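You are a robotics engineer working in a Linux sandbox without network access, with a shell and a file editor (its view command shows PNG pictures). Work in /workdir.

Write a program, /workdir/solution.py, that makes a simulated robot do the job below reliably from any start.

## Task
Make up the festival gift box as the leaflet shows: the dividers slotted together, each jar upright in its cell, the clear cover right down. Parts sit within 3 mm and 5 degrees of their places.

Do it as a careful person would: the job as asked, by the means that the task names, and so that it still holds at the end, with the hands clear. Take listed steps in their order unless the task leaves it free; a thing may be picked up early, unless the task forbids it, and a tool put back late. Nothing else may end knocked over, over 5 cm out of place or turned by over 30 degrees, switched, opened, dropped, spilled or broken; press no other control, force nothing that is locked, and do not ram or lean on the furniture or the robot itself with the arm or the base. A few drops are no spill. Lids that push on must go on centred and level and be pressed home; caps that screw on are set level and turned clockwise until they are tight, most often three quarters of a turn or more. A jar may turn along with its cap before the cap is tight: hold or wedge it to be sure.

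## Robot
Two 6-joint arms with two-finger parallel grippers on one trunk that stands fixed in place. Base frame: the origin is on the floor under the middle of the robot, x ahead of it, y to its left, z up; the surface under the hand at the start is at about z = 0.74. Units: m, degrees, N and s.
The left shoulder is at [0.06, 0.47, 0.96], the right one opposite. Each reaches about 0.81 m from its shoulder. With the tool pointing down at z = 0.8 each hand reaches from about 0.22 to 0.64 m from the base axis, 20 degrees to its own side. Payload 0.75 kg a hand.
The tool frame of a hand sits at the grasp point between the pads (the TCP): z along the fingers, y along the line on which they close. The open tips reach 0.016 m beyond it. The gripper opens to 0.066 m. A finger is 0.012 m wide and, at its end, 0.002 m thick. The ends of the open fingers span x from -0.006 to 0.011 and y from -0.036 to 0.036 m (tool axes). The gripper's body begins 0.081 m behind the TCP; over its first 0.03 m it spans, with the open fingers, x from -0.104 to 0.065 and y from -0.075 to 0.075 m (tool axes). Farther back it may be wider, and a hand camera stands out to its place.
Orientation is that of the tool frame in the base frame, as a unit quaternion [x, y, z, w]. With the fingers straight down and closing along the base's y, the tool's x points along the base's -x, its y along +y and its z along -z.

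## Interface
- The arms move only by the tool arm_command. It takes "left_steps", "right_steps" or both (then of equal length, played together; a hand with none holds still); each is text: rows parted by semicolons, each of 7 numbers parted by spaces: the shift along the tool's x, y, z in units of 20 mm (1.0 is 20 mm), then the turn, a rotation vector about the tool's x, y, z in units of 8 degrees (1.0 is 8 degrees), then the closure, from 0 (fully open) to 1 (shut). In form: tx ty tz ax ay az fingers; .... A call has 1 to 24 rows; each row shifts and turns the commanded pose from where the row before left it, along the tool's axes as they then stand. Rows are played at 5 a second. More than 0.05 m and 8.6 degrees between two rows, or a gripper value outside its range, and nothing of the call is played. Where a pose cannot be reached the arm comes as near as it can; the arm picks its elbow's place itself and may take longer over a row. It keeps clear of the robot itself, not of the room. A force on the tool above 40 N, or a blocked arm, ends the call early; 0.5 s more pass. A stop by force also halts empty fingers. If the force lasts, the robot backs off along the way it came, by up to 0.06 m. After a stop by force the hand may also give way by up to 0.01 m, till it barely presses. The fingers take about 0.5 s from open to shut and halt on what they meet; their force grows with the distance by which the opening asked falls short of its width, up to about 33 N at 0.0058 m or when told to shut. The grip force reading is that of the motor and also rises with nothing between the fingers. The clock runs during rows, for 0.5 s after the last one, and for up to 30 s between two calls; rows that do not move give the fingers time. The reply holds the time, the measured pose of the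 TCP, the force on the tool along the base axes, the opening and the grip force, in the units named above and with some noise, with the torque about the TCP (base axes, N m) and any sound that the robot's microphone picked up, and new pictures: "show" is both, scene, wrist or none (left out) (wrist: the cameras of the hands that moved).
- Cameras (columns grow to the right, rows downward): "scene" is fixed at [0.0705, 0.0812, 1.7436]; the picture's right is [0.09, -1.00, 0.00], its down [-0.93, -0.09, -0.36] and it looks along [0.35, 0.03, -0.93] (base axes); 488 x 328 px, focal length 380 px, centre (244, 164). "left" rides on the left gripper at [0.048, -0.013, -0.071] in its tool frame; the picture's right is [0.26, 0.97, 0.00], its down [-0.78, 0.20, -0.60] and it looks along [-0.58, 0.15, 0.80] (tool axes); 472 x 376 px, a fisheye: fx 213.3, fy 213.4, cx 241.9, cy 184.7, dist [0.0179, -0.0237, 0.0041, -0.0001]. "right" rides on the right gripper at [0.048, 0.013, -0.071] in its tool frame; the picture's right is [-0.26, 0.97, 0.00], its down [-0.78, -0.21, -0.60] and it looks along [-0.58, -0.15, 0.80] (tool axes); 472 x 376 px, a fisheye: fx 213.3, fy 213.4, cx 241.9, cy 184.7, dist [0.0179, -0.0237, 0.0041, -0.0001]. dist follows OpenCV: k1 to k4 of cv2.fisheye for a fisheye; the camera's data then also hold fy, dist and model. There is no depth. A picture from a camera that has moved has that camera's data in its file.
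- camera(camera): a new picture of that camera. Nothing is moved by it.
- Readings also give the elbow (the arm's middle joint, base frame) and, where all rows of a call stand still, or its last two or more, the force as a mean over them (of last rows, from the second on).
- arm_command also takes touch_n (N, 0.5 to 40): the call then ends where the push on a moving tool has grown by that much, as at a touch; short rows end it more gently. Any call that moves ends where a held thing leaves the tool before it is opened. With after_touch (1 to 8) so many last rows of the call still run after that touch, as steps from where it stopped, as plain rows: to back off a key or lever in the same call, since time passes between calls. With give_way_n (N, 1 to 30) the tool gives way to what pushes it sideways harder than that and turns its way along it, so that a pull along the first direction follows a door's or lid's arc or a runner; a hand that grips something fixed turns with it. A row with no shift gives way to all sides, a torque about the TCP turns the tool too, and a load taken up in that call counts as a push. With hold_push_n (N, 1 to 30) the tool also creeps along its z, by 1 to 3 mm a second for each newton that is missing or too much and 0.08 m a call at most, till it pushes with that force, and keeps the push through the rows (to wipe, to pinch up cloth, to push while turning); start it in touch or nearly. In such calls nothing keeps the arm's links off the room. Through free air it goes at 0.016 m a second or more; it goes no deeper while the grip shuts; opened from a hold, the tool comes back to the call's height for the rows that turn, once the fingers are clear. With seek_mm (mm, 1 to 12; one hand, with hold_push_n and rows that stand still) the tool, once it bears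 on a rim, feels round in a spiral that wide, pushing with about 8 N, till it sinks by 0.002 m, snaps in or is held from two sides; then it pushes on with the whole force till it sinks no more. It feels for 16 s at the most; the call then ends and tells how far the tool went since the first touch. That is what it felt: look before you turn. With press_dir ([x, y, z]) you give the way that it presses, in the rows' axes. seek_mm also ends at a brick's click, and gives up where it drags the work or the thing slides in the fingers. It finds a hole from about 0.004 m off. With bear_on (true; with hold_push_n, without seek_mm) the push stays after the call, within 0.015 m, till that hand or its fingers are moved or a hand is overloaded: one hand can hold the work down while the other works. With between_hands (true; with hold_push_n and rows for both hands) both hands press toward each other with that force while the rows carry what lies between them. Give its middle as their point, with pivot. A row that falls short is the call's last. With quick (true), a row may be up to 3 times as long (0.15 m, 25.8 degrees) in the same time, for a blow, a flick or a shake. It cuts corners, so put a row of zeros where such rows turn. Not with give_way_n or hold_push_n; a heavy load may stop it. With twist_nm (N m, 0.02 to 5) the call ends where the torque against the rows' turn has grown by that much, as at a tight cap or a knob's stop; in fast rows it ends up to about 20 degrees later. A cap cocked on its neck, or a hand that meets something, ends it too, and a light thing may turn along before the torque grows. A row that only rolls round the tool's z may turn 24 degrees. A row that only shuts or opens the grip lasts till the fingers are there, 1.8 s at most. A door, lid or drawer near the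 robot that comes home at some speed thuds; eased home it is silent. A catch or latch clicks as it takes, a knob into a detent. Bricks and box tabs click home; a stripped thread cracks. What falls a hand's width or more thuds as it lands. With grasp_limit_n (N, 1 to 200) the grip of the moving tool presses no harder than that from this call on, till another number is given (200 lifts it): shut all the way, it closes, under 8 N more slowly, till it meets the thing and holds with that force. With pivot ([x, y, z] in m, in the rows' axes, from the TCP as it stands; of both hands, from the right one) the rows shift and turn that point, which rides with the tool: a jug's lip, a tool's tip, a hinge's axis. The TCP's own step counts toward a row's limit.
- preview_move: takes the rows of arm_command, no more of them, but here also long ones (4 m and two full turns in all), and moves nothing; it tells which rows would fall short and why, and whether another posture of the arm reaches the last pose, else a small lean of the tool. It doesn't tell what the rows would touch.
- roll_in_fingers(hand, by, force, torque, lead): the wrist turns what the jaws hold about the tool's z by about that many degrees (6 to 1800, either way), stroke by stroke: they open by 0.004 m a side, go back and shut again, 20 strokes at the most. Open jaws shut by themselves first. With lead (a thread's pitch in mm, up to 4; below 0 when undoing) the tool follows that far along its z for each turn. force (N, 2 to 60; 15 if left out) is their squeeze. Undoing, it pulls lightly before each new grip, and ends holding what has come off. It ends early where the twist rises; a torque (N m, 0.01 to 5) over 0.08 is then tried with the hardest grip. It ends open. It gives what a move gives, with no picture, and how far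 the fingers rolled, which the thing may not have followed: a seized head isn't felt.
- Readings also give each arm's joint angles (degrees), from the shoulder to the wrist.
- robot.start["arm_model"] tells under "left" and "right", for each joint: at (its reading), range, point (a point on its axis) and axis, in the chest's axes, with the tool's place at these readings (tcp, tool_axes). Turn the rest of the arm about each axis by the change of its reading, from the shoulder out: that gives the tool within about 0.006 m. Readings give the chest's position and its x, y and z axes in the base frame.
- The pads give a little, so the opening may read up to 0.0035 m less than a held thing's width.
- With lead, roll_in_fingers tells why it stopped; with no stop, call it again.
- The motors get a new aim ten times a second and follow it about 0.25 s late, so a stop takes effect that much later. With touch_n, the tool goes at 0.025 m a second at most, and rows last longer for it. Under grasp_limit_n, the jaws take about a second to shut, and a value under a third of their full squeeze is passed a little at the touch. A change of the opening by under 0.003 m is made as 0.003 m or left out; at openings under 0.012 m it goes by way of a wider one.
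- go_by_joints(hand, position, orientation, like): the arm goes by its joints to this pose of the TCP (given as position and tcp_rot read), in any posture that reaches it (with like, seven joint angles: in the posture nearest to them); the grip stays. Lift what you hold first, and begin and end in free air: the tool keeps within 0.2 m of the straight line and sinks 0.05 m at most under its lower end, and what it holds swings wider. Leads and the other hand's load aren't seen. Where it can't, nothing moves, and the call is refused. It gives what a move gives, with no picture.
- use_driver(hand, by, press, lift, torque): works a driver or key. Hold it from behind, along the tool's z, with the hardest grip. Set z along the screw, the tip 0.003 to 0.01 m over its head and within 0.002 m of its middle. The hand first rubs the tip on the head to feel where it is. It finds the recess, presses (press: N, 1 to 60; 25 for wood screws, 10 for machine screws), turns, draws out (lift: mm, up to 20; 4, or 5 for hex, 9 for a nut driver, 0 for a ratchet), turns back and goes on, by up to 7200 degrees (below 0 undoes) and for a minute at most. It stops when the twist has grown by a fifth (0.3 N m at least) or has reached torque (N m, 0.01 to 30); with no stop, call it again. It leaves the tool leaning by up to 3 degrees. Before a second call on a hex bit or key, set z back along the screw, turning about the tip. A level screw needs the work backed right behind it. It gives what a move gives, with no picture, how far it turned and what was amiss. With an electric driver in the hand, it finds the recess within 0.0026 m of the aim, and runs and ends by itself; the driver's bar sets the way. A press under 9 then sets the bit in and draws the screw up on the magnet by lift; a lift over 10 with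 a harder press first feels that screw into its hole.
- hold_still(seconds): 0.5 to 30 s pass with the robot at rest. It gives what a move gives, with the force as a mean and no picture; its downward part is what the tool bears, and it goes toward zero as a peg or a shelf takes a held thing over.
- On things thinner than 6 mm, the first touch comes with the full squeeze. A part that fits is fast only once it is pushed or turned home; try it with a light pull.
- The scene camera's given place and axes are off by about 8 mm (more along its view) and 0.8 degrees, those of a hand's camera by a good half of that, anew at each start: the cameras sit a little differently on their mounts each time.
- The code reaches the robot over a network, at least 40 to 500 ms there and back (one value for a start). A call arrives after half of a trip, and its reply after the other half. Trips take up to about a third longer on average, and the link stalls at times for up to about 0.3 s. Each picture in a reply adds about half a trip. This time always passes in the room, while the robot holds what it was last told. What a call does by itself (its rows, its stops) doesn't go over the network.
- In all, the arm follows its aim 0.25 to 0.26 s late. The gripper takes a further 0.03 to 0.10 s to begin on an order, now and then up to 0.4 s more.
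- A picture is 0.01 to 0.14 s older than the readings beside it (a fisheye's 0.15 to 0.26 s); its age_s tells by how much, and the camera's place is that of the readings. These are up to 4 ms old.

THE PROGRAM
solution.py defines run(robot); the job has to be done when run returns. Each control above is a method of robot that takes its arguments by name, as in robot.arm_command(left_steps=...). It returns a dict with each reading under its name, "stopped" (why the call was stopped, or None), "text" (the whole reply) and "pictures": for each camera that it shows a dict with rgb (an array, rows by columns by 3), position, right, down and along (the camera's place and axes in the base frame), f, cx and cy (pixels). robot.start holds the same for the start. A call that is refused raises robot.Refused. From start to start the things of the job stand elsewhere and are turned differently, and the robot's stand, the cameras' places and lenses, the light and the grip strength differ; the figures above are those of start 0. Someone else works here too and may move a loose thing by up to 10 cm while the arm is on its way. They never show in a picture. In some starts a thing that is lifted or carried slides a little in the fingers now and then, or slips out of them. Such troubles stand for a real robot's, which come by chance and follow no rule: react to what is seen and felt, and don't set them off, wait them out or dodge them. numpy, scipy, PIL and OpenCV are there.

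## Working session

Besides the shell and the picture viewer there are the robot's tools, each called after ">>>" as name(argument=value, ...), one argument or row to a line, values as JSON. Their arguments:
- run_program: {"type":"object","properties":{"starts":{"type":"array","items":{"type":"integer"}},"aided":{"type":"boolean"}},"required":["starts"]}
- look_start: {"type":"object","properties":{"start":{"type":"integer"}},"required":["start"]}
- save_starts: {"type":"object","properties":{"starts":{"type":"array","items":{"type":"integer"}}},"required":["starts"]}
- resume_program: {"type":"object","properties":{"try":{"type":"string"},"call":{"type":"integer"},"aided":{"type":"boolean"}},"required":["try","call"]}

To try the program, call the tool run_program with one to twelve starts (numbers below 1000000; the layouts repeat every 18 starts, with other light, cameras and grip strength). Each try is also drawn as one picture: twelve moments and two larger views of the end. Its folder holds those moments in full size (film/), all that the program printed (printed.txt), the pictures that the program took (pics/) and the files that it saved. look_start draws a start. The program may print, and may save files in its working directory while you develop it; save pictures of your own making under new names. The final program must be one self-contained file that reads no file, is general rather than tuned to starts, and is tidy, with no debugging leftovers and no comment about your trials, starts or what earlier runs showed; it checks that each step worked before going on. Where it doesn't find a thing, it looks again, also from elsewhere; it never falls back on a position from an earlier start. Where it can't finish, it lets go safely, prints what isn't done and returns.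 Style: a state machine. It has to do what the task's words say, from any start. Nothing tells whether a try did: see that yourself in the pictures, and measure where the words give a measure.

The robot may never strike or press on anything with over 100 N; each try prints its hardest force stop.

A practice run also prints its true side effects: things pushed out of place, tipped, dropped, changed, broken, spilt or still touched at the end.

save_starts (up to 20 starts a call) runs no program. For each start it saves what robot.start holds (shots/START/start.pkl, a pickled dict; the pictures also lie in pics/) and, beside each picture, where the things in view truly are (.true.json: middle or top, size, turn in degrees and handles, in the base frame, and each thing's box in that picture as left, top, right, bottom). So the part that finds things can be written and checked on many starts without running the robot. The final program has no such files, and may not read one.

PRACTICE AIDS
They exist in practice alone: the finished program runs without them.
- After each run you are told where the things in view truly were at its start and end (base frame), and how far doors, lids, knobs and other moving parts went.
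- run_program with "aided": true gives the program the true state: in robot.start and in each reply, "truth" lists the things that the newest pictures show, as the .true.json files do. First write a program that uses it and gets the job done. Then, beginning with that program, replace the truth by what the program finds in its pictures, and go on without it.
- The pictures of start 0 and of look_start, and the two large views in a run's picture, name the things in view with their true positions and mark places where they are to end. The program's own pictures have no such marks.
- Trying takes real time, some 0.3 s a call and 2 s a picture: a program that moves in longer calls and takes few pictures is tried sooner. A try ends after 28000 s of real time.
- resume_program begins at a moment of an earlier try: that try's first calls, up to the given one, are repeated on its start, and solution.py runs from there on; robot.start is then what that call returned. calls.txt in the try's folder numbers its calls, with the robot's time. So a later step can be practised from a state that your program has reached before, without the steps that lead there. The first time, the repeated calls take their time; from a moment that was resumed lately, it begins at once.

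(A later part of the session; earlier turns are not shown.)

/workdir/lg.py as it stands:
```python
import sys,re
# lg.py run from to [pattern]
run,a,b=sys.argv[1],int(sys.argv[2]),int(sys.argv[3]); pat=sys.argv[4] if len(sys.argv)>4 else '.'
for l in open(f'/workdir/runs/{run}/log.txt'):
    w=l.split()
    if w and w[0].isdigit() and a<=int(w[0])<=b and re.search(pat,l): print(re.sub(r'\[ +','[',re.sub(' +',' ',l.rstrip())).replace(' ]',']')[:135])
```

>>> run_program(
  starts=[200,201,202,203,204,205,206,207,208,209,210,211],
  aided=true,
)

```text
start 200: the program ran to its end; ended at 818 s after 468 calls; force stops 0; side effects: none; picture: runs/022_start200/film.png
truly, at the start (base frame, m): gift box middle [0.484, 0.145, 0.757], turned 1.0 degrees; card divider middle [0.278, -0.116, 0.764], turned -89.0 degrees; card divider middle [0.313, -0.116, 0.764], turned -89.0 degrees; card divider middle [0.348, -0.115, 0.764], turned -89.0 degrees; card divider middle [0.383, -0.115, 0.764], turned -89.0 degrees; aloo sev jar middle [0.402, 0.383, 0.77], turned -114.0 degrees; ratlami sev jar middle [0.469, 0.453, 0.77], turned -77.0 degrees; aloo sev jar middle [0.333, 0.45, 0.77], turned -90.0 degrees; ratlami sev jar middle [0.336, 0.314, 0.77], turned -103.0 degrees; gathiya jar middle [0.472, 0.317, 0.77], turned -66.0 degrees; ratlami sev jar middle [0.47, 0.385, 0.77], turned -79.0 degrees; aloo sev jar middle [0.334, 0.382, 0.77], turned -92.0 degrees; ratlami sev jar middle [0.404, 0.315, 0.77], turned -105.0 degrees; aloo sev jar middle [0.401, 0.451, 0.77], turned -68.0 degrees; clear cover middle [0.519, -0.199, 0.788], turned -169.0 degrees; divider board middle [0.428, -0.114, 0.749], turned -89.0 degrees
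truly, at the end (base frame, m): gift box middle [0.349, 0.084, 0.757], turned 2.0 degrees; card divider middle [0.348, 0.11, 0.759], turned 2.0 degrees; card divider middle [0.35, 0.057, 0.759], turned -178.0 degrees; card divider middle [0.322, 0.083, 0.759], turned -88.0 degrees; card divider middle [0.375, 0.084, 0.759], turned -88.0 degrees; aloo sev jar middle [0.404, 0.033, 0.771], turned -113.0 degrees; ratlami sev jar middle [0.347, 0.137, 0.771], turned -78.0 degrees; aloo sev jar middle [0.294, 0.135, 0.771], turned -95.0 degrees; ratlami sev jar middle [0.35, 0.03, 0.771], turned -107.0 degrees; gathiya jar middle [0.349, 0.084, 0.771], turned -73.0 degrees; ratlami sev jar middle [0.296, 0.082, 0.771], turned -80.0 degrees; aloo sev jar middle [0.297, 0.028, 0.771], turned -88.0 degrees; ratlami sev jar middle [0.402, 0.085, 0.771], turned -102.0 degrees; aloo sev jar middle [0.399, 0.14, 0.771], turned -71.0 degrees; clear cover middle [0.349, 0.084, 0.784], turned -178.0 degrees; jar tray middle [0.402, 0.383, 0.746], turned -89.0 degrees
The gift box is made up.
real 1053 cpu 59

start 201: the program ran to its end; ended at 842 s after 461 calls; force stops 0; side effects: none; picture: runs/022_start201/film.png
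truly, at the start (base frame, m): gift box middle [0.463, 0.083, 0.757], turned -92.0 degrees; card divider middle [0.283, -0.185, 0.764], turned -82.0 degrees; card divider middle [0.318, -0.18, 0.764], turned -82.0 degrees; card divider middle [0.353, -0.175, 0.764], turned -82.0 degrees; card divider middle [0.387, -0.171, 0.764], turned -82.0 degrees; aloo sev jar middle [0.389, 0.345, 0.77], turned -106.0 degrees; ratlami sev jar middle [0.445, 0.423, 0.77], turned -69.0 degrees; aloo sev jar middle [0.311, 0.401, 0.77], turned -82.0 degrees; ratlami sev jar middle [0.333, 0.267, 0.77], turned -95.0 degrees; gathiya jar middle [0.467, 0.289, 0.77], turned -58.0 degrees; ratlami sev jar middle [0.456, 0.356, 0.77], turned -71.0 degrees; aloo sev jar middle [0.322, 0.334, 0.77], turned -84.0 degrees; ratlami sev jar middle [0.4, 0.278, 0.77], turned -97.0 degrees; aloo sev jar middle [0.378, 0.412, 0.77], turned -60.0 degrees; clear cover middle [0.504, -0.154, 0.789], turned -82.0 degrees; divider board middle [0.432, -0.164, 0.749], turned -82.0 degrees
truly, at the end (base frame, m): gift box middle [0.34, 0.044, 0.757], turned -82.0 degrees; card divider middle [0.336, 0.071, 0.759], turned -172.0 degrees; card divider middle [0.344, 0.019, 0.759], turned -172.0 degrees; card divider middle [0.314, 0.041, 0.759], turned -82.0 degrees; card divider middle [0.366, 0.048, 0.759], turned -82.0 degrees; aloo sev jar middle [0.295, -0.016, 0.771], turned -103.0 degrees; ratlami sev jar middle [0.333, 0.098, 0.771], turned -70.0 degrees; aloo sev jar middle [0.385, 0.105, 0.771], turned -90.0 degrees; ratlami sev jar middle [0.348, -0.008, 0.771], turned -97.0 degrees; gathiya jar middle [0.339, 0.043, 0.771], turned -62.0 degrees; ratlami sev jar middle [0.287, 0.036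, 0.771], turned -70.0 degrees; aloo sev jar middle [0.399, 0.001, 0.771], turned -85.0 degrees; ratlami sev jar middle [0.393, 0.051, 0.771], turned -96.0 degrees; aloo sev jar middle [0.279, 0.09, 0.771], turned -58.0 degrees; clear cover middle [0.34, 0.045, 0.784], turned -82.0 degrees; jar tray middle [0.389, 0.345, 0.746], turned -81.0 degrees
The gift box is made up.
real 1083 cpu 61

start 202: the program ran to its end; ended at 915 s after 437 calls; force stops 0; side effects: none; picture: runs/022_start202/film.png
truly, at the start (base frame, m): gift box middle [0.474, 0.037, 0.757], turned -169.0 degrees; card divider middle [0.281, -0.219, 0.764], turned -91.0 degrees; card divider middle [0.316, -0.22, 0.764], turned -91.0 degrees; card divider middle [0.351, -0.221, 0.764], turned -91.0 degrees; card divider middle [0.386, -0.222, 0.764], turned -91.0 degrees; aloo sev jar middle [0.382, 0.282, 0.77], turned -117.0 degrees; ratlami sev jar middle [0.452, 0.347, 0.77], turned -80.0 degrees; aloo sev jar middle [0.316, 0.352, 0.77], turned -93.0 degrees; ratlami sev jar middle [0.311, 0.216, 0.77], turned -106.0 degrees; gathiya jar middle [0.447, 0.211, 0.77], turned -69.0 degrees; ratlami sev jar middle [0.45, 0.279, 0.77], turned -82.0 degrees; aloo sev jar middle [0.314, 0.284, 0.77], turned -95.0 degrees; ratlami sev jar middle [0.379, 0.214, 0.77], turned -108.0 degrees; aloo sev jar middle [0.384, 0.35, 0.77], turned -71.0 degrees; clear cover middle [0.504, -0.225, 0.789], turned -91.0 degrees; jar tray middle [0.382, 0.282, 0.746], turned -92.0 degrees
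truly, at the end (base frame, m): gift box middle [0.353, 0.035, 0.757], turned -178.0 degrees; card divider middle [0.352, 0.062, 0.759], turned -178.0 degrees; card divider middle [0.354, 0.009, 0.759], turned -178.0 degrees; card divider middle [0.326, 0.034, 0.759], turned -88.0 degrees; card divider middle [0.379, 0.036, 0.759], turned -88.0 degrees; aloo sev jar middle [0.407, -0.015, 0.771], turned -120.0 degrees; ratlami sev jar middle [0.351, 0.088, 0.771], turned -76.0 degrees; aloo sev jar middle [0.298, 0.086, 0.771], turned -92.0 degrees; ratlami sev jar middle [0.405, 0.037, 0.771], turned -103.0 degrees; gathiya jar middle [0.353, 0.035, 0.771], turned -69.0 degrees; ratlami sev jar middle [0.299, 0.033, 0.771], turned -79.0 degrees; aloo sev jar middle [0.302, -0.02, 0.771], turned -92.0 degrees; ratlami sev jar middle [0.356, -0.017, 0.771], turned -112.0 degrees; aloo sev jar middle [0.404, 0.091, 0.771], turned -74.0 degrees; clear cover middle [0.353, 0.035, 0.784], turned -88.0 degrees; jar tray middle [0.382, 0.282, 0.746], turned -92.0 degrees
The gift box is made up.
real 1167 cpu 64

start 203: the program ran to its end; ended at 892 s after 508 calls; force stops 0; side effects: none; picture: runs/022_start203/film.png
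truly, at the start (base frame, m): gift box middle [0.544, 0.041, 0.757], turned -20.0 degrees; card divider middle [0.33, -0.202, 0.764], turned -90.0 degrees; card divider middle [0.365, -0.202, 0.764], turned -90.0 degrees; card divider middle [0.4, -0.202, 0.764], turned -90.0 degrees; card divider middle [0.435, -0.203, 0.764], turned -90.0 degrees; aloo sev jar middle [0.452, 0.296, 0.77], turned -118.0 degrees; ratlami sev jar middle [0.524, 0.36, 0.77], turned -81.0 degrees; aloo sev jar middle [0.388, 0.368, 0.77], turned -94.0 degrees; ratlami sev jar middle [0.366, 0.241, 0.77], turned -7.0 degrees; gathiya jar middle [0.516, 0.224, 0.77], turned -70.0 degrees; ratlami sev jar middle [0.52, 0.292, 0.77], turned -83.0 degrees; aloo sev jar middle [0.384, 0.3, 0.77], turned -96.0 degrees; ratlami sev jar middle [0.448, 0.228, 0.77], turned -109.0 degrees; aloo sev jar middle [0.456, 0.364, 0.77], turned -72.0 degrees; clear cover middle [0.571, -0.201, 0.789], turned -176.0 degrees; jar tray middle [0.452, 0.296, 0.746], turned -93.0 degrees
truly, at the end (base frame, m): gift box middle [0.408, 0.038, 0.757], turned 7.0 degrees; card divider middle [0.405, 0.065, 0.759], turned -174.0 degrees; card divider middle [0.411, 0.012, 0.759], turned -173.0 degrees; card divider middle [0.382, 0.035, 0.759], turned -83.0 degrees; card divider middle [0.434, 0.041, 0.759], turned -83.0 degrees; aloo sev jar middle [0.465, -0.007, 0.771], turned -122.0 degrees; ratlami sev jar middle [0.401, 0.092, 0.771], turned -86.0 degrees; aloo sev jar middle [0.35, 0.084, 0.771], turned -95.0 degrees; ratlami sev jar middle [0.46, 0.044, 0.771], turned 1.0 degrees; gathiya jar middle [0.408, 0.039, 0.771], turned -71.0 degrees; ratlami sev jar middle [0.355, 0.033, 0.771], turned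 -80.0 degrees; aloo sev jar middle [0.361, -0.021, 0.771], turned -96.0 degrees; ratlami sev jar middle [0.414, -0.013, 0.771], turned -106.0 degrees; aloo sev jar middle [0.454, 0.097, 0.771], turned -75.0 degrees; clear cover middle [0.407, 0.039, 0.784], turned -173.0 degrees; jar tray middle [0.452, 0.296, 0.746], turned -93.0 degrees
The gift box is made up.
real 1137 cpu 68

start 204: the program ran to its end; ended at 863 s after 525 calls; force stops 2, the hardest at 44 N; side effects: none; picture: runs/022_start204/film.png
truly, at the start (base frame, m): gift box middle [0.498, 0.037, 0.757], turned -17.0 degrees; card divider middle [0.284, -0.245, 0.764], turned -89.0 degrees; card divider middle [0.319, -0.245, 0.764], turned -89.0 degrees; card divider middle [0.354, -0.245, 0.764], turned -89.0 degrees; card divider middle [0.389, -0.244, 0.764], turned -89.0 degrees; aloo sev jar middle [0.426, 0.3, 0.77], turned -115.0 degrees; ratlami sev jar middle [0.494, 0.368, 0.77], turned -78.0 degrees; aloo sev jar middle [0.358, 0.368, 0.77], turned -91.0 degrees; ratlami sev jar middle [0.358, 0.232, 0.77], turned -104.0 degrees; gathiya jar middle [0.494, 0.232, 0.77], turned -67.0 degrees; ratlami sev jar middle [0.494, 0.3, 0.77], turned -80.0 degrees; aloo sev jar middle [0.358, 0.3, 0.77], turned -93.0 degrees; ratlami sev jar middle [0.426, 0.232, 0.77], turned -106.0 degrees; aloo sev jar middle [0.426, 0.368, 0.77], turned -69.0 degrees; clear cover middle [0.507, -0.243, 0.789], turned -89.0 degrees; jar tray middle [0.426, 0.3, 0.746], turned -90.0 degrees
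truly, at the end (base frame, m): gift box middle [0.396, 0.013, 0.757], turned 15.0 degrees; card divider middle [0.389, 0.039, 0.759], turned -165.0 degrees; card divider middle [0.403, -0.012, 0.759], turned -165.0 degrees; card divider middle [0.37, 0.007, 0.759], turned -75.0 degrees; card divider middle [0.421, 0.021, 0.759], turned -75.0 degrees; aloo sev jar middle [0.459, -0.025, 0.771], turned -110.0 degrees; ratlami sev jar middle [0.381, 0.066, 0.771], turned -65.0 degrees; aloo sev jar middle [0.341, 0.354, 0.766], turned 11.0 degrees; ratlami sev jar middle [0.41, -0.037, 0.771], turned -97.0 degrees; gathiya jar middle [0.395, 0.013, 0.771], turned -59.0 degrees; ratlami sev jar middle [0.346, 0.003, 0.771], turned -64.0 degrees; aloo sev jar middle [0.362, -0.051, 0.782], turned -117.0 degrees; ratlami sev jar middle [0.446, 0.027, 0.771], turned -92.0 degrees; aloo sev jar middle [0.444, 0.35, 0.77], turned 85.0 degrees; clear cover middle [0.51, -0.243, 0.789], turned -89.0 degrees; jar tray middle [0.426, 0.3, 0.746], turned -90.0 degrees
Setback: the left arm was stopped: stopped in row 20 (left hand): the held thing left the tool; the commanded pose is now the measured one
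Setback: a thing is not where it was
Setback: the left arm was stopped: stopped in row 6 (left hand): the force on the tool passed its limit at 40 N (the readings are from after the stop); the commanded pose is now the measured one
Setback: the left arm was stopped: stopped in row 8 (left hand): the force on the tool passed its limit at 44 N (the readings are from after the stop); the commanded pose is now the measured one
Setback: the box is not where it was
Setback: the box is not where it was
Setback: the box is not where it was
Setback: the box is not where it was
Setback: the left arm cannot reach there
Setback: the left arm cannot reach there
Not done: the blue jar is not in its place in cell (-1, -1); the blue jar is not in its place in cell (1, 1); the blue jar is not in its place in cell (-1, 1); the cover is not right down
real 1219 cpu 75

start 205: the program ran to its end; ended at 923 s after 504 calls; force stops 0; side effects: none; picture: runs/022_start205/film.png
truly, at the start (base frame, m): gift box middle [0.461, 0.075, 0.757], turned -86.0 degrees; card divider middle [0.263, -0.179, 0.764], turned -86.0 degrees; card divider middle [0.298, -0.176, 0.764], turned -86.0 degrees; card divider middle [0.333, -0.174, 0.764], turned -86.0 degrees; card divider middle [0.368, -0.172, 0.764], turned -86.0 degrees; aloo sev jar middle [0.402, 0.327, 0.77], turned -113.0 degrees; ratlami sev jar middle [0.467, 0.397, 0.77], turned -76.0 degrees; aloo sev jar middle [0.331, 0.392, 0.77], turned -89.0 degrees; ratlami sev jar middle [0.337, 0.256, 0.77], turned -102.0 degrees; gathiya jar middle [0.473, 0.261, 0.77], turned -65.0 degrees; ratlami sev jar middle [0.47, 0.329, 0.77], turned -78.0 degrees; aloo sev jar middle [0.334, 0.324, 0.77],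 turned -91.0 degrees; ratlami sev jar middle [0.405, 0.259, 0.77], turned -104.0 degrees; aloo sev jar middle [0.399, 0.394, 0.77], turned -67.0 degrees; clear cover middle [0.493, -0.25, 0.789], turned 87.0 degrees; jar tray middle [0.402, 0.327, 0.746], turned -88.0 degrees
truly, at the end (base frame, m): gift box middle [0.341, 0.049, 0.757], turned -84.0 degrees; card divider middle [0.339, 0.075, 0.759], turned -174.0 degrees; card divider middle [0.344, 0.022, 0.759], turned -174.0 degrees; card divider middle [0.315, 0.046, 0.759], turned -84.0 degrees; card divider middle [0.367, 0.051, 0.759], turned -84.0 degrees; aloo sev jar middle [0.399, 0.001, 0.771], turned -110.0 degrees; ratlami sev jar middle [0.336, 0.101, 0.771], turned -75.0 degrees; aloo sev jar middle [0.282, 0.097, 0.771], turned -93.0 degrees; ratlami sev jar middle [0.347, -0.005, 0.771], turned -99.0 degrees; gathiya jar middle [0.341, 0.049, 0.771], turned -71.0 degrees; ratlami sev jar middle [0.288, 0.043, 0.771], turned -78.0 degrees; aloo sev jar middle [0.293, -0.01, 0.771], turned -100.0 degrees; ratlami sev jar middle [0.394, 0.054, 0.771], turned -99.0 degrees; aloo sev jar middle [0.389, 0.106, 0.771], turned -64.0 degrees; clear cover middle [0.342, 0.048, 0.784], turned 96.0 degrees; jar tray middle [0.402, 0.327, 0.746], turned -88.0 degrees
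Setback: the left arm was stopped: stopped in row 6 (left hand): the held thing left the tool; the commanded pose is now the measured one
Setback: the left arm was stopped: stopped in row 8 (left hand): the held thing left the tool; the commanded pose is now the measured one
The gift box is made up.
real 1189 cpu 76

start 206: the program ran to its end; ended at 787 s after 495 calls; force stops 0; side effects: none; picture: runs/022_start206/film.png
truly, at the start (base frame, m): gift box middle [0.488, 0.042, 0.757], turned 26.0 degrees; card divider middle [0.283, -0.218, 0.764], turned -89.0 degrees; card divider middle [0.318, -0.217, 0.764], turned -89.0 degrees; card divider middle [0.353, -0.216, 0.764], turned -89.0 degrees; card divider middle [0.388, -0.215, 0.764], turned -89.0 degrees; aloo sev jar middle [0.426, 0.3, 0.77], turned -115.0 degrees; ratlami sev jar middle [0.494, 0.368, 0.77], turned -78.0 degrees; aloo sev jar middle [0.358, 0.368, 0.77], turned -91.0 degrees; ratlami sev jar middle [0.35, 0.232, 0.77], turned -134.0 degrees; gathiya jar middle [0.494, 0.232, 0.77], turned -67.0 degrees; ratlami sev jar middle [0.494, 0.3, 0.77], turned -80.0 degrees; aloo sev jar middle [0.358, 0.3, 0.77], turned -93.0 degrees; ratlami sev jar middle [0.426, 0.232, 0.77], turned -106.0 degrees; aloo sev jar middle [0.426, 0.368, 0.77], turned -69.0 degrees; clear cover middle [0.506, -0.212, 0.789], turned -89.0 degrees; jar tray middle [0.426, 0.3, 0.746], turned -90.0 degrees
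truly, at the end (base frame, m): gift box middle [0.366, 0.041, 0.757], turned 7.0 degrees; card divider middle [0.363, 0.067, 0.759], turned -173.0 degrees; card divider middle [0.369, 0.014, 0.759], turned -173.0 degrees; card divider middle [0.34, 0.037, 0.759], turned -84.0 degrees; card divider middle [0.392, 0.044, 0.759], turned -83.0 degrees; aloo sev jar middle [0.425, -0.007, 0.771], turned -119.0 degrees; ratlami sev jar middle [0.36, 0.093, 0.771], turned -73.0 degrees; aloo sev jar middle [0.308, 0.087, 0.771], turned -91.0 degrees; ratlami sev jar middle [0.372, -0.011, 0.771], turned -134.0 degrees; gathiya jar middle [0.366, 0.041, 0.771], turned -68.0 degrees; ratlami sev jar middle [0.314, 0.034, 0.771], turned -77.0 degrees; aloo sev jar middle [0.319, -0.017, 0.771], turned -92.0 degrees; ratlami sev jar middle [0.419, 0.046, 0.771], turned -102.0 degrees; aloo sev jar middle [0.412, 0.1, 0.771], turned -72.0 degrees; clear cover middle [0.366, 0.041, 0.784], turned -83.0 degrees; jar tray middle [0.426, 0.3, 0.746], turned -90.0 degrees
Setback: the divider has slid out of its groove
The gift box is made up.
real 1056 cpu 62

start 207: the program ran to its end; ended at 904 s after 462 calls; force stops 0; side effects: none; picture: runs/022_start207/film.png
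truly, at the start (base frame, m): gift box middle [0.533, 0.061, 0.757], turned -85.0 degrees; card divider middle [0.336, -0.229, 0.764], turned -81.0 degrees; card divider middle [0.37, -0.224, 0.764], turned -81.0 degrees; card divider middle [0.405, -0.218, 0.764], turned -81.0 degrees; card divider middle [0.44, -0.213, 0.764], turned -81.0 degrees; aloo sev jar middle [0.438, 0.299, 0.77], turned -109.0 degrees; ratlami sev jar middle [0.499, 0.374, 0.77], turned -72.0 degrees; aloo sev jar middle [0.363, 0.36, 0.77], turned -85.0 degrees; ratlami sev jar middle [0.378, 0.225, 0.77], turned -98.0 degrees; gathiya jar middle [0.513, 0.239, 0.77], turned -61.0 degrees; ratlami sev jar middle [0.506, 0.306, 0.77], turned -74.0 degrees; aloo sev jar middle [0.37, 0.292, 0.77], turned -87.0 degrees; ratlami sev jar middle [0.445, 0.232, 0.77], turned -100.0 degrees; aloo sev jar middle [0.431, 0.367, 0.77], turned -63.0 degrees; clear cover middle [0.556, -0.195, 0.789], turned -81.0 degrees; jar tray middle [0.438, 0.299, 0.746], turned -84.0 degrees
truly, at the end (base frame, m): gift box middle [0.406, 0.042, 0.757], turned -77.0 degrees; card divider middle [0.401, 0.068, 0.759], turned -167.0 degrees; card divider middle [0.412, 0.017, 0.759], turned -167.0 degrees; card divider middle [0.381, 0.037, 0.759], turned -77.0 degrees; card divider middle [0.432, 0.048, 0.759], turned -77.0 degrees; aloo sev jar middle [0.47, 0.003, 0.771], turned -107.0 degrees; ratlami sev jar middle [0.395, 0.094, 0.771], turned -72.0 degrees; aloo sev jar middle [0.343, 0.083, 0.771], turned -88.0 degrees; ratlami sev jar middle [0.417, -0.007, 0.771], turned -93.0 degrees; gathiya jar middle [0.406, 0.043, 0.771], turned -59.0 degrees; ratlami sev jar middle [0.354, 0.03, 0.771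], turned -72.0 degrees; aloo sev jar middle [0.365, -0.02, 0.771], turned -90.0 degrees; ratlami sev jar middle [0.457, 0.054, 0.771], turned -101.0 degrees; aloo sev jar middle [0.446, 0.106, 0.771], turned -61.0 degrees; clear cover middle [0.406, 0.043, 0.784], turned -77.0 degrees; jar tray middle [0.438, 0.299, 0.746], turned -84.0 degrees
The gift box is made up.
real 1156 cpu 63

start 208: the program ran to its end; ended at 733 s after 463 calls; force stops 0; side effects: none; picture: runs/022_start208/film.png
truly, at the start (base frame, m): gift box middle [0.47, 0.041, 0.757], turned -81.0 degrees; card divider middle [0.278, -0.239, 0.764], turned -96.0 degrees; card divider middle [0.313, -0.243, 0.764], turned -96.0 degrees; card divider middle [0.347, -0.246, 0.764], turned -96.0 degrees; card divider middle [0.382, -0.25, 0.764], turned -96.0 degrees; aloo sev jar middle [0.386, 0.286, 0.77], turned -112.0 degrees; ratlami sev jar middle [0.45, 0.357, 0.77], turned -75.0 degrees; aloo sev jar middle [0.314, 0.35, 0.77], turned -88.0 degrees; ratlami sev jar middle [0.321, 0.214, 0.77], turned -101.0 degrees; gathiya jar middle [0.457, 0.221, 0.77], turned -64.0 degrees; ratlami sev jar middle [0.454, 0.289, 0.77], turned -77.0 degrees; aloo sev jar middle [0.318, 0.282, 0.77], turned -90.0 degrees; ratlami sev jar middle [0.389, 0.218, 0.77], turned -103.0 degrees; aloo sev jar middle [0.382, 0.354, 0.77], turned -66.0 degrees; clear cover middle [0.516, -0.245, 0.789], turned 77.0 degrees; jar tray middle [0.386, 0.286, 0.746], turned -87.0 degrees
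truly, at the end (base frame, m): gift box middle [0.346, 0.038, 0.757], turned -83.0 degrees; card divider middle [0.343, 0.064, 0.759], turned -173.0 degrees; card divider middle [0.349, 0.012, 0.759], turned -173.0 degrees; card divider middle [0.32, 0.035, 0.759], turned -83.0 degrees; card divider middle [0.372, 0.041, 0.759], turned -83.0 degrees; aloo sev jar middle [0.404, -0.007, 0.771], turned -113.0 degrees; ratlami sev jar middle [0.339, 0.091, 0.771], turned -76.0 degrees; aloo sev jar middle [0.286, 0.085, 0.771], turned -91.0 degrees; ratlami sev jar middle [0.352, -0.016, 0.771], turned -104.0 degrees; gathiya jar middle [0.345, 0.038, 0.771], turned -61.0 degrees; ratlami sev jar middle [0.292, 0.032, 0.771], turned -80.0 degrees; aloo sev jar middle [0.3, -0.022, 0.771], turned -94.0 degrees; ratlami sev jar middle [0.399, 0.045, 0.771], turned -104.0 degrees; aloo sev jar middle [0.392, 0.096, 0.771], turned -65.0 degrees; clear cover middle [0.346, 0.039, 0.784], turned 97.0 degrees; jar tray middle [0.386, 0.286, 0.746], turned -87.0 degrees
The gift box is made up.
real 979 cpu 63

start 209: the program ran to its end; ended at 829 s after 510 calls; force stops 0; side effects: none; picture: runs/022_start209/film.png
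truly, at the start (base frame, m): gift box middle [0.538, 0.042, 0.757], turned -92.0 degrees; card divider middle [0.327, -0.183, 0.764], turned -98.0 degrees; card divider middle [0.362, -0.188, 0.764], turned -98.0 degrees; card divider middle [0.397, -0.193, 0.764], turned -98.0 degrees; card divider middle [0.431, -0.198, 0.764], turned -98.0 degrees; aloo sev jar middle [0.443, 0.3, 0.77], turned -112.0 degrees; ratlami sev jar middle [0.508, 0.371, 0.77], turned -75.0 degrees; aloo sev jar middle [0.372, 0.364, 0.77], turned -88.0 degrees; ratlami sev jar middle [0.379, 0.228, 0.77], turned -101.0 degrees; gathiya jar middle [0.515, 0.235, 0.77], turned -64.0 degrees; ratlami sev jar middle [0.511, 0.303, 0.77], turned -77.0 degrees; aloo sev jar middle [0.376, 0.296, 0.77], turned -90.0 degrees; ratlami sev jar middle [0.447, 0.232, 0.77], turned -103.0 degrees; aloo sev jar middle [0.44, 0.367, 0.77], turned -66.0 degrees; clear cover middle [0.569, -0.269, 0.788], turned -16.0 degrees; jar tray middle [0.443, 0.3, 0.746], turned -87.0 degrees
truly, at the end (base frame, m): gift box middle [0.382, 0.034, 0.757], turned -88.0 degrees; card divider middle [0.381, 0.06, 0.759], turned -178.0 degrees; card divider middle [0.383, 0.008, 0.759], turned -178.0 degrees; card divider middle [0.355, 0.033, 0.759], turned -88.0 degrees; card divider middle [0.408, 0.035, 0.759], turned -88.0 degrees; aloo sev jar middle [0.437, -0.018, 0.771], turned -111.0 degrees; ratlami sev jar middle [0.38, 0.086, 0.771], turned -75.0 degrees; aloo sev jar middle [0.326, 0.086, 0.771], turned -93.0 degrees; ratlami sev jar middle [0.384, -0.019, 0.771], turned -97.0 degrees; gathiya jar middle [0.381, 0.033, 0.771], turned -59.0 degrees; ratlami sev jar middle [0.328, 0.031, 0.771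], turned -79.0 degrees; aloo sev jar middle [0.331, -0.021, 0.771], turned -94.0 degrees; ratlami sev jar middle [0.435, 0.035, 0.771], turned -104.0 degrees; aloo sev jar middle [0.433, 0.089, 0.771], turned -64.0 degrees; clear cover middle [0.382, 0.034, 0.784], turned 2.0 degrees; jar tray middle [0.443, 0.3, 0.746], turned -87.0 degrees
The gift box is made up.
real 1078 cpu 57

start 210: the program ran to its end; ended at 879 s after 479 calls; force stops 0; side effects: none; picture: runs/022_start210/film.png
truly, at the start (base frame, m): gift box middle [0.485, 0.099, 0.757], turned -81.0 degrees; card divider middle [0.264, -0.159, 0.764], turned -96.0 degrees; card divider middle [0.299, -0.163, 0.764], turned -96.0 degrees; card divider middle [0.334, -0.167, 0.764], turned -96.0 degrees; card divider middle [0.369, -0.171, 0.764], turned -96.0 degrees; aloo sev jar middle [0.426, 0.35, 0.77], turned -115.0 degrees; ratlami sev jar middle [0.494, 0.418, 0.77], turned -78.0 degrees; aloo sev jar middle [0.358, 0.418, 0.77], turned -91.0 degrees; ratlami sev jar middle [0.358, 0.282, 0.77], turned -104.0 degrees; gathiya jar middle [0.494, 0.282, 0.77], turned -67.0 degrees; ratlami sev jar middle [0.494, 0.35, 0.77], turned -80.0 degrees; aloo sev jar middle [0.358, 0.35, 0.77], turned -93.0 degrees; ratlami sev jar middle [0.426, 0.282, 0.77], turned -106.0 degrees; aloo sev jar middle [0.426, 0.418, 0.77], turned -69.0 degrees; clear cover middle [0.48, -0.268, 0.789], turned -3.0 degrees; jar tray middle [0.426, 0.35, 0.746], turned -90.0 degrees
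truly, at the end (base frame, m): gift box middle [0.394, 0.055, 0.757], turned -93.0 degrees; card divider middle [0.396, 0.081, 0.759], turned -3.0 degrees; card divider middle [0.392, 0.028, 0.759], turned 177.0 degrees; card divider middle [0.368, 0.056, 0.759], turned -93.0 degrees; card divider middle [0.42, 0.053, 0.759], turned -93.0 degrees; aloo sev jar middle [0.443, -0.001, 0.771], turned -116.0 degrees; ratlami sev jar middle [0.397, 0.107, 0.771], turned -80.0 degrees; aloo sev jar middle [0.343, 0.112, 0.771], turned -90.0 degrees; ratlami sev jar middle [0.391, 0.002, 0.771], turned -101.0 degrees; gathiya jar middle [0.393, 0.055, 0.771], turned -62.0 degrees; ratlami sev jar middle [0.341, 0.058, 0.771], turned -83.0 degrees; aloo sev jar middle [0.338, 0.005, 0.771], turned -90.0 degrees; ratlami sev jar middle [0.446, 0.052, 0.771], turned -108.0 degrees; aloo sev jar middle [0.45, 0.105, 0.771], turned -69.0 degrees; clear cover middle [0.394, 0.056, 0.784], turned -3.0 degrees; jar tray middle [0.426, 0.35, 0.746], turned -90.0 degrees
The gift box is made up.
real 1134 cpu 60

start 211: the program ran to its end; ended at 926 s after 487 calls; force stops 0; side effects: none; picture: runs/022_start211/film.png
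truly, at the start (base frame, m): gift box middle [0.456, 0.04, 0.757], turned -90.0 degrees; card divider middle [0.283, -0.182, 0.764], turned -92.0 degrees; card divider middle [0.318, -0.183, 0.764], turned -92.0 degrees; card divider middle [0.353, -0.184, 0.764], turned -92.0 degrees; card divider middle [0.388, -0.185, 0.764], turned -92.0 degrees; aloo sev jar middle [0.424, 0.279, 0.77], turned -114.0 degrees; ratlami sev jar middle [0.491, 0.347, 0.77], turned -77.0 degrees; aloo sev jar middle [0.355, 0.346, 0.77], turned -90.0 degrees; ratlami sev jar middle [0.356, 0.21, 0.77], turned -103.0 degrees; gathiya jar middle [0.492, 0.211, 0.77], turned -66.0 degrees; ratlami sev jar middle [0.492, 0.279, 0.77], turned -79.0 degrees; aloo sev jar middle [0.356, 0.278, 0.77], turned -92.0 degrees; ratlami sev jar middle [0.424, 0.211, 0.77], turned -105.0 degrees; aloo sev jar middle [0.423, 0.347, 0.77], turned -68.0 degrees; clear cover middle [0.506, -0.189, 0.789], turned -92.0 degrees; jar tray middle [0.424, 0.279, 0.746], turned -89.0 degrees
truly, at the end (base frame, m): gift box middle [0.356, 0.026, 0.757], turned -88.0 degrees; card divider middle [0.355, 0.052, 0.759], turned -178.0 degrees; card divider middle [0.357, -0.001, 0.759], turned -178.0 degrees; card divider middle [0.329, 0.025, 0.759], turned -88.0 degrees; card divider middle [0.382, 0.026, 0.759], turned -88.0 degrees; aloo sev jar middle [0.412, -0.025, 0.771], turned -110.0 degrees; ratlami sev jar middle [0.355, 0.079, 0.771], turned -75.0 degrees; aloo sev jar middle [0.301, 0.078, 0.771], turned -91.0 degrees; ratlami sev jar middle [0.358, -0.028, 0.771], turned -105.0 degrees; gathiya jar middle [0.357, 0.025, 0.771], turned -69.0 degrees; ratlami sev jar middle [0.303, 0.024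, 0.771], turned -78.0 degrees; aloo sev jar middle [0.305, -0.028, 0.771], turned -93.0 degrees; ratlami sev jar middle [0.409, 0.027, 0.771], turned -103.0 degrees; aloo sev jar middle [0.408, 0.081, 0.771], turned -73.0 degrees; clear cover middle [0.356, 0.026, 0.784], turned -88.0 degrees; jar tray middle [0.424, 0.279, 0.746], turned -89.0 degrees
The gift box is made up.
real 1183 cpu 64
```

```bash
cd /workdir && grep -n "TROUBLE\|DROPPED" runs/022_start204/log.txt | cut -d: -f2- | cut -c1-90; python3 lg.py 022_start204 425 500 'move|STOP|grip|state|TROUBLE|DROP|placed|offset' | cut -c1-105 | head -90
```

```text
389 614 TROUBLE the left arm was stopped: stopped in row 20 (left hand): the held thing le
393 619 DROPPED
401 639 TROUBLE a thing is not where it was
435 696 TROUBLE the left arm was stopped: stopped in row 6 (left hand): the force on the t
453 728 TROUBLE the left arm was stopped: stopped in row 8 (left hand): the force on the t
463 744 TROUBLE the box is not where it was
466 749 TROUBLE the box is not where it was
495 806 TROUBLE the box is not where it was
509 829 TROUBLE the box is not where it was
512 834 TROUBLE the left arm cannot reach there
513 837 TROUBLE the left arm cannot reach there
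425 682 move l 10 [325.1 -23.5 839.2] err [0.69 -1.99 7.88] [-0.83 -0.31 0.24] F [2.2, 1.2, 17.0]
426 682 offset [2.54 -0.89 43.61 -0.51 -0.83 0.36] [1.51 0.85 -2.23]
427 684 move l 8 [323.3 -22.6 836.5] err [-0.49 -1.28 4.99] [-0.5 -0.23 0.13] F [-0.6, 7.4, 15.0]
428 686 move l 5 [323.1 -22.7 833.8] err [-0.73 -1.44 2.29] [-0.04 0.09 -0.15] F [0.8, 3.2, 18.1]
429 687 move l 3 [322.4 -22.1 834.] err [-1.38 -0.81 2.43] [-0.43 -0.02 0.16] F [1.6, -0.1, 16.2]
430 689 move l 3 [322.1 -22. 832.6] err [-1.71 -0.73 1.11] [-0.14 0.11 -0.22] F [0.7, 1.7, 17.1]
431 690 move l 2 [321.7 -21.6 831.4] err [-2.11 -0.35 -0.17] [-0.1 0.23 0.05] F [0.0, 1.6, 14.6]
432 690 offset [-0.9 -1.53 35.84 -0.28 0.04 0.12] [1.51 0.85 -2.23]
433 694 move l C 18 [315.8 -19.5 806.8] err [-7.68 1.57 -6.68] [0.98 0.98 -0.29] F [-3.7, 6.5, 13.0]
434 694 offset [-8.49 -2.29 11.31 0.15 1.47 -0.55] [1.51 0.85 -2.23]
434 694 state set_jar_down
435 696 STOP stopped in row 6 (left hand): the force on the tool passed its limit at 40 N (the readings a
435 696 TROUBLE the left arm was stopped: stopped in row 6 (left hand): the force on the tool passed its 
435 696 state recover
436 699 move l C 68 [309.7 -18.8 848.] err [-8.7 4.76 -26.97] [2.49 1.88 -0.67] F [-1.2, 4.1, -1.1]
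436 699 state seat_jar
437 700 move l 20 [315.7 -19.6 843.5] err [-8.25 3.13 -17.92] [1.73 1.44 -0.41] F [-1.8, 2.8, 1.0]
438 702 move l 20 [323.5 -21.1 854.5] err [-0.43 1.63 -6.89] [0.72 0.67 -0.14] F [-2.2, 6.0, -1.2]
439 702 offset [-1.86 2.36 59.51 0.19 0.93 0.36] [1.51 0.85 -2.23]
440 705 move l 24 [317.4 -25. 818.2] err [-6.15 -1.09 -12.84] [0.83 0.86 -0.47] F [2.6, -10.0, 0.1]
441 707 move l 14 [323.3 -21.4 826.9] err [-0.3 2.54 -4.18] [0.56 0.11 -0.01] F [3.6, -6.6, -0.9]
442 708 move l 5 [322.9 -22.2 828.9] err [-0.68 1.74 -2.14] [0.3 0.07 0.09] F [-1.4, 2.3, -0.9]
443 710 move l 3 [322.7 -21.5 828.6] err [-0.91 2.5 -2.43] [0.48 0.26 0.08] F [-1.8, 5.4, -2.1]
444 712 move l 4 [324.8 -24.3 832.1] err [1.18 -0.31 1.05] [-0.06 -0.28 0.06] F [2.4, -5.3, -0.3]
445 712 offset [1.64 0.72 37.07 0.17 -0.29 0.12] [1.51 0.85 -2.23]
446 715 move l C 19 [321.1 -26.4 817.2] err [-2.04 -2.74 4.16] [-0.45 0.1 -0.24] F [0.1, -1.6, 6.2]
447 715 offset [0.03 -4.01 21.87 -0.42 -0.17 -0.22] [1.51 0.85 -2.23]
447 715 state set_jar_down
448 718 move l 19 [322. -29. 815.1] err [-1.53 -5.74 16.89] [-1.36 -0.19 -0.17] F [-2.6, 0.4, 13.8]
449 720 move l 18 [322.2 -29.3 814.7] err [-1.39 -5.99 16.48] [-1.54 -0.38 -0.14] F [-4.7, 5.2, 13.8]
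450 722 move l 18 [322.6 -29.4 814.3] err [-0.95 -6.17 16.09] [-1.68 -0.46 -0.13] F [-4.8, 1.3, 18.8]
451 724 move l 17 [322.8 -29.6 814.2] err [-0.76 -6.32 16.03] [-1.63 -0.71 -0.23] F [-5.2, 2.5, 20.3]
452 726 move l 17 [323. -29.6 814.3] err [-0.58 -6.31 16.1] [-1.52 -0.75 -0.38] F [-8.1, 10.1, 17.3]
453 728 STOP stopped in row 8 (left hand): the force on the tool passed its limit at 44 N (the readings a
453 728 TROUBLE the left arm was stopped: stopped in row 8 (left hand): the force on the tool passed its 
453 728 state recover
454 730 move l C 61 [327.5 -26.3 866.] err [4.09 3.63 -8.97] [0.8 0.12 0.48] F [-1.9, 1.5, 1.5]
454 730 state seat_jar
455 732 move l 7 [326.2 -19.2 853.] err [2.54 3.96 -8.2] [0.84 0.07 0.5] F [-0.8, 1.0, 1.3]
456 734 move l 9 [325.7 -21.9 855.6] err [2.02 1.24 -5.6] [0.37 0.1 0.31] F [-1.0, 2.4, 0.8]
457 734 offset [-4.21 3.5 60.69 0.26 0.34 -0.2] [1.51 0.85 -2.23]
458 736 move l 25 [323. -21.7 806.9] err [-3.55 5.24 -24.04] [2.17 1.17 -0.32] F [1.9, -6.6, -2.5]
459 738 move l 25 [330.4 -27.8 837.3] err [3.8 -0.82 6.42] [-0.77 -0.74 0.37] F [-0.9, 2.3, 0.8]
460 740 move l 8 [327.1 -24.9 822.1] err [0.49 2.04 -8.77] [0.67 0.34 -0.15] F [-0.4, -1.6, -1.6]
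461 742 move l 9 [328.6 -27.1 834.4] err [2.03 -0.1 3.54] [-0.27 -0.31 -0.11] F [1.2, -2.5, 0.7]
462 744 move l 4 [325.6 -24.4 821.8] err [-0.97 2.52 -9.11] [0.93 0.39 -0.14] F [-2.9, 5.3, -2.8]
463 744 TROUBLE the box is not where it was
463 744 state recover
464 747 move l C 53 [326.9 -24.6 876.5] err [1.28 -0.15 1.52] [-0.23 -0.3 0.] F [-0.1, 1.3, -1.0]
464 747 state seat_jar
465 749 move l 16 [326.7 -25.5 855.7] err [0.09 1.46 -5.21] [0.41 0.14 0.08] F [4.7, -11.3, -0.2]
466 749 TROUBLE the box is not where it was
466 749 state recover
467 752 move l C 19 [327.8 -25. 879.4] err [1.11 0.45 4.42] [-0.31 -0.46 0.01] F [-2.1, 6.0, -1.0]
467 752 state put_back
468 757 move l 317 [370.5 282.6 817.2] err [-1.46 -0.51 -2.65] [-0.48 0.69 0.25] F [-0.5, 1.0, -1.6]
469 760 move l C 21 [371.7 284.4 795.] err [-0.27 1.23 -0.85] [0.04 -0. 0.04] F [-0.8, 0.9, -2.5]
470 762 move l C 2 [371.4 283.7 795.3] err [-0.55 0.57 -0.53] [-0.04 0.14 0.03] F [-1.5, 0.4, -1.0]
472 765 move l 45 [372.7 285.1 842.] err [1.1 1.54 1.45] [-0.23 -0.22 0.04] F [3.9, -2.6, -0.4]
473 768 move l 85 [350. 315.8 918.2] err [0.64 4.91 -1.31] [0.3 -0.25 0.59] F [-0.8, -0.3, -1.1]
474 768 state pull_box
474 768 state next_part
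474 768 state fetch_jar
475 772 move l 113 [434.1 362.8 860.8] err [-1.47 -2.79 -3.54] [-0.25 0.57 -0.13] F [0.9, -0.8, -0.1]
477 774 move l 39 [435.8 362.3 822.4] err [0.43 -3.39 0.11] [-0.57 0.18 -0.15] F [0.8, -0.3, -1.6]
478 775 move l 3 [434.9 364.8 822.8] err [-0.45 -0.89 0.58] [-0. 0.01 -0.65] F [-2.8, 0.2, -0.2]
480 778 move l 28 [435.4 363.8 795.4] err [0.86 -1.59 0.75] [-0.36 -0.1 0.1] F [-2.3, 0.3, -0.8]
481 780 move l 2 [435.4 364.8 795.] err [0.78 -0.5 0.4] [-0.1 -0.05 -0.12] F [3.3, 0.0, -0.1]
483 781 grip 43.2
484 783 move l C 15 [435. 363.8 810.7] err [0.8 -0.42 0.55] [0.1 -0.38 -0.13] F [-0.1, -1.6, -0.9]
484 783 state seat_jar
486 790 move l 408 [332.9 -23.5 866.6] err [4.59 3.68 5.43] [0.54 -1.62 1.18] F [-0.8, 4.0, -3.1]
487 792 move l 8 [334. -24.6 865.1] err [5.72 2.61 3.88] [0.62 -1.76 1.28] F [-4.0, 8.7, -2.2]
488 794 move l 7 [329.9 -27.3 865.] err [1.63 -0.11 3.82] [-0.09 -0.52 0.05] F [-2.8, 5.2, -1.6]
489 794 offset [-2.66 1.62 69.91 0.28 0.06 -0.64] [3.65 0.85 -1.97]
490 797 move l 34 [335.1 -38.9 863.] err [4.31 -8.57 31.75] [-3.06 -1.64 -0.39] F [2.3, -2.4, 18.7]
491 799 move l 33 [334.8 -38.8 861.3] err [4.01 -8.43 30.1] [-2.97 -1.78 -0.04] F [-1.3, 3.8, 18.2]
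492 802 move l 32 [332.8 -36.7 855.2] err [2.04 -6.32 24.02] [-2.29 -1.14 0.03] F [0.6, 2.4, 20.0]
493 804 move l 25 [332.3 -36.3 848.6] err [1.48 -5.91 17.43] [-2.11 -0.97 0.1] F [-0.9, 1.4, 18.9]
494 806 move l 18 [325.1 -27.3 812.] err [-5.65 3.02 -19.17] [1.63 1.32 -0.31] F [0.6, -3.3, 4.3]
495 806 TROUBLE the box is not where it was
495 806 state recover
496 809 move l C 63 [322.8 -23. 860.8] err [-2.34 4.29 -14.2] [1.43 0.74 -0.01] F [-6.4, 11.2, -0.8]
496 809 state seat_jar
497 811 move l 11 [331.1 -26.9 851.] err [0.28 3.38 -10.21] [1.01 0.38 0.05] F [1.9, -4.8, 2.0]
498 811 offset [-22.15 2.82 55.91 0.53 0.94 -2.97] [3.65 0.85 -1.97]
499 814 move l 25 [343.7 -34.1 832.] err [-4.17 7.58 -29.16] [2.69 1.44 0.1] F [3.0, -5.4, -2.2]
500 817 move l 30 [347.6 -42.4 867.9] err [-0.25 -0.7 6.74] [-0.51 -0.15 0.09] F [-2.6, 6.4, -1.0]
```

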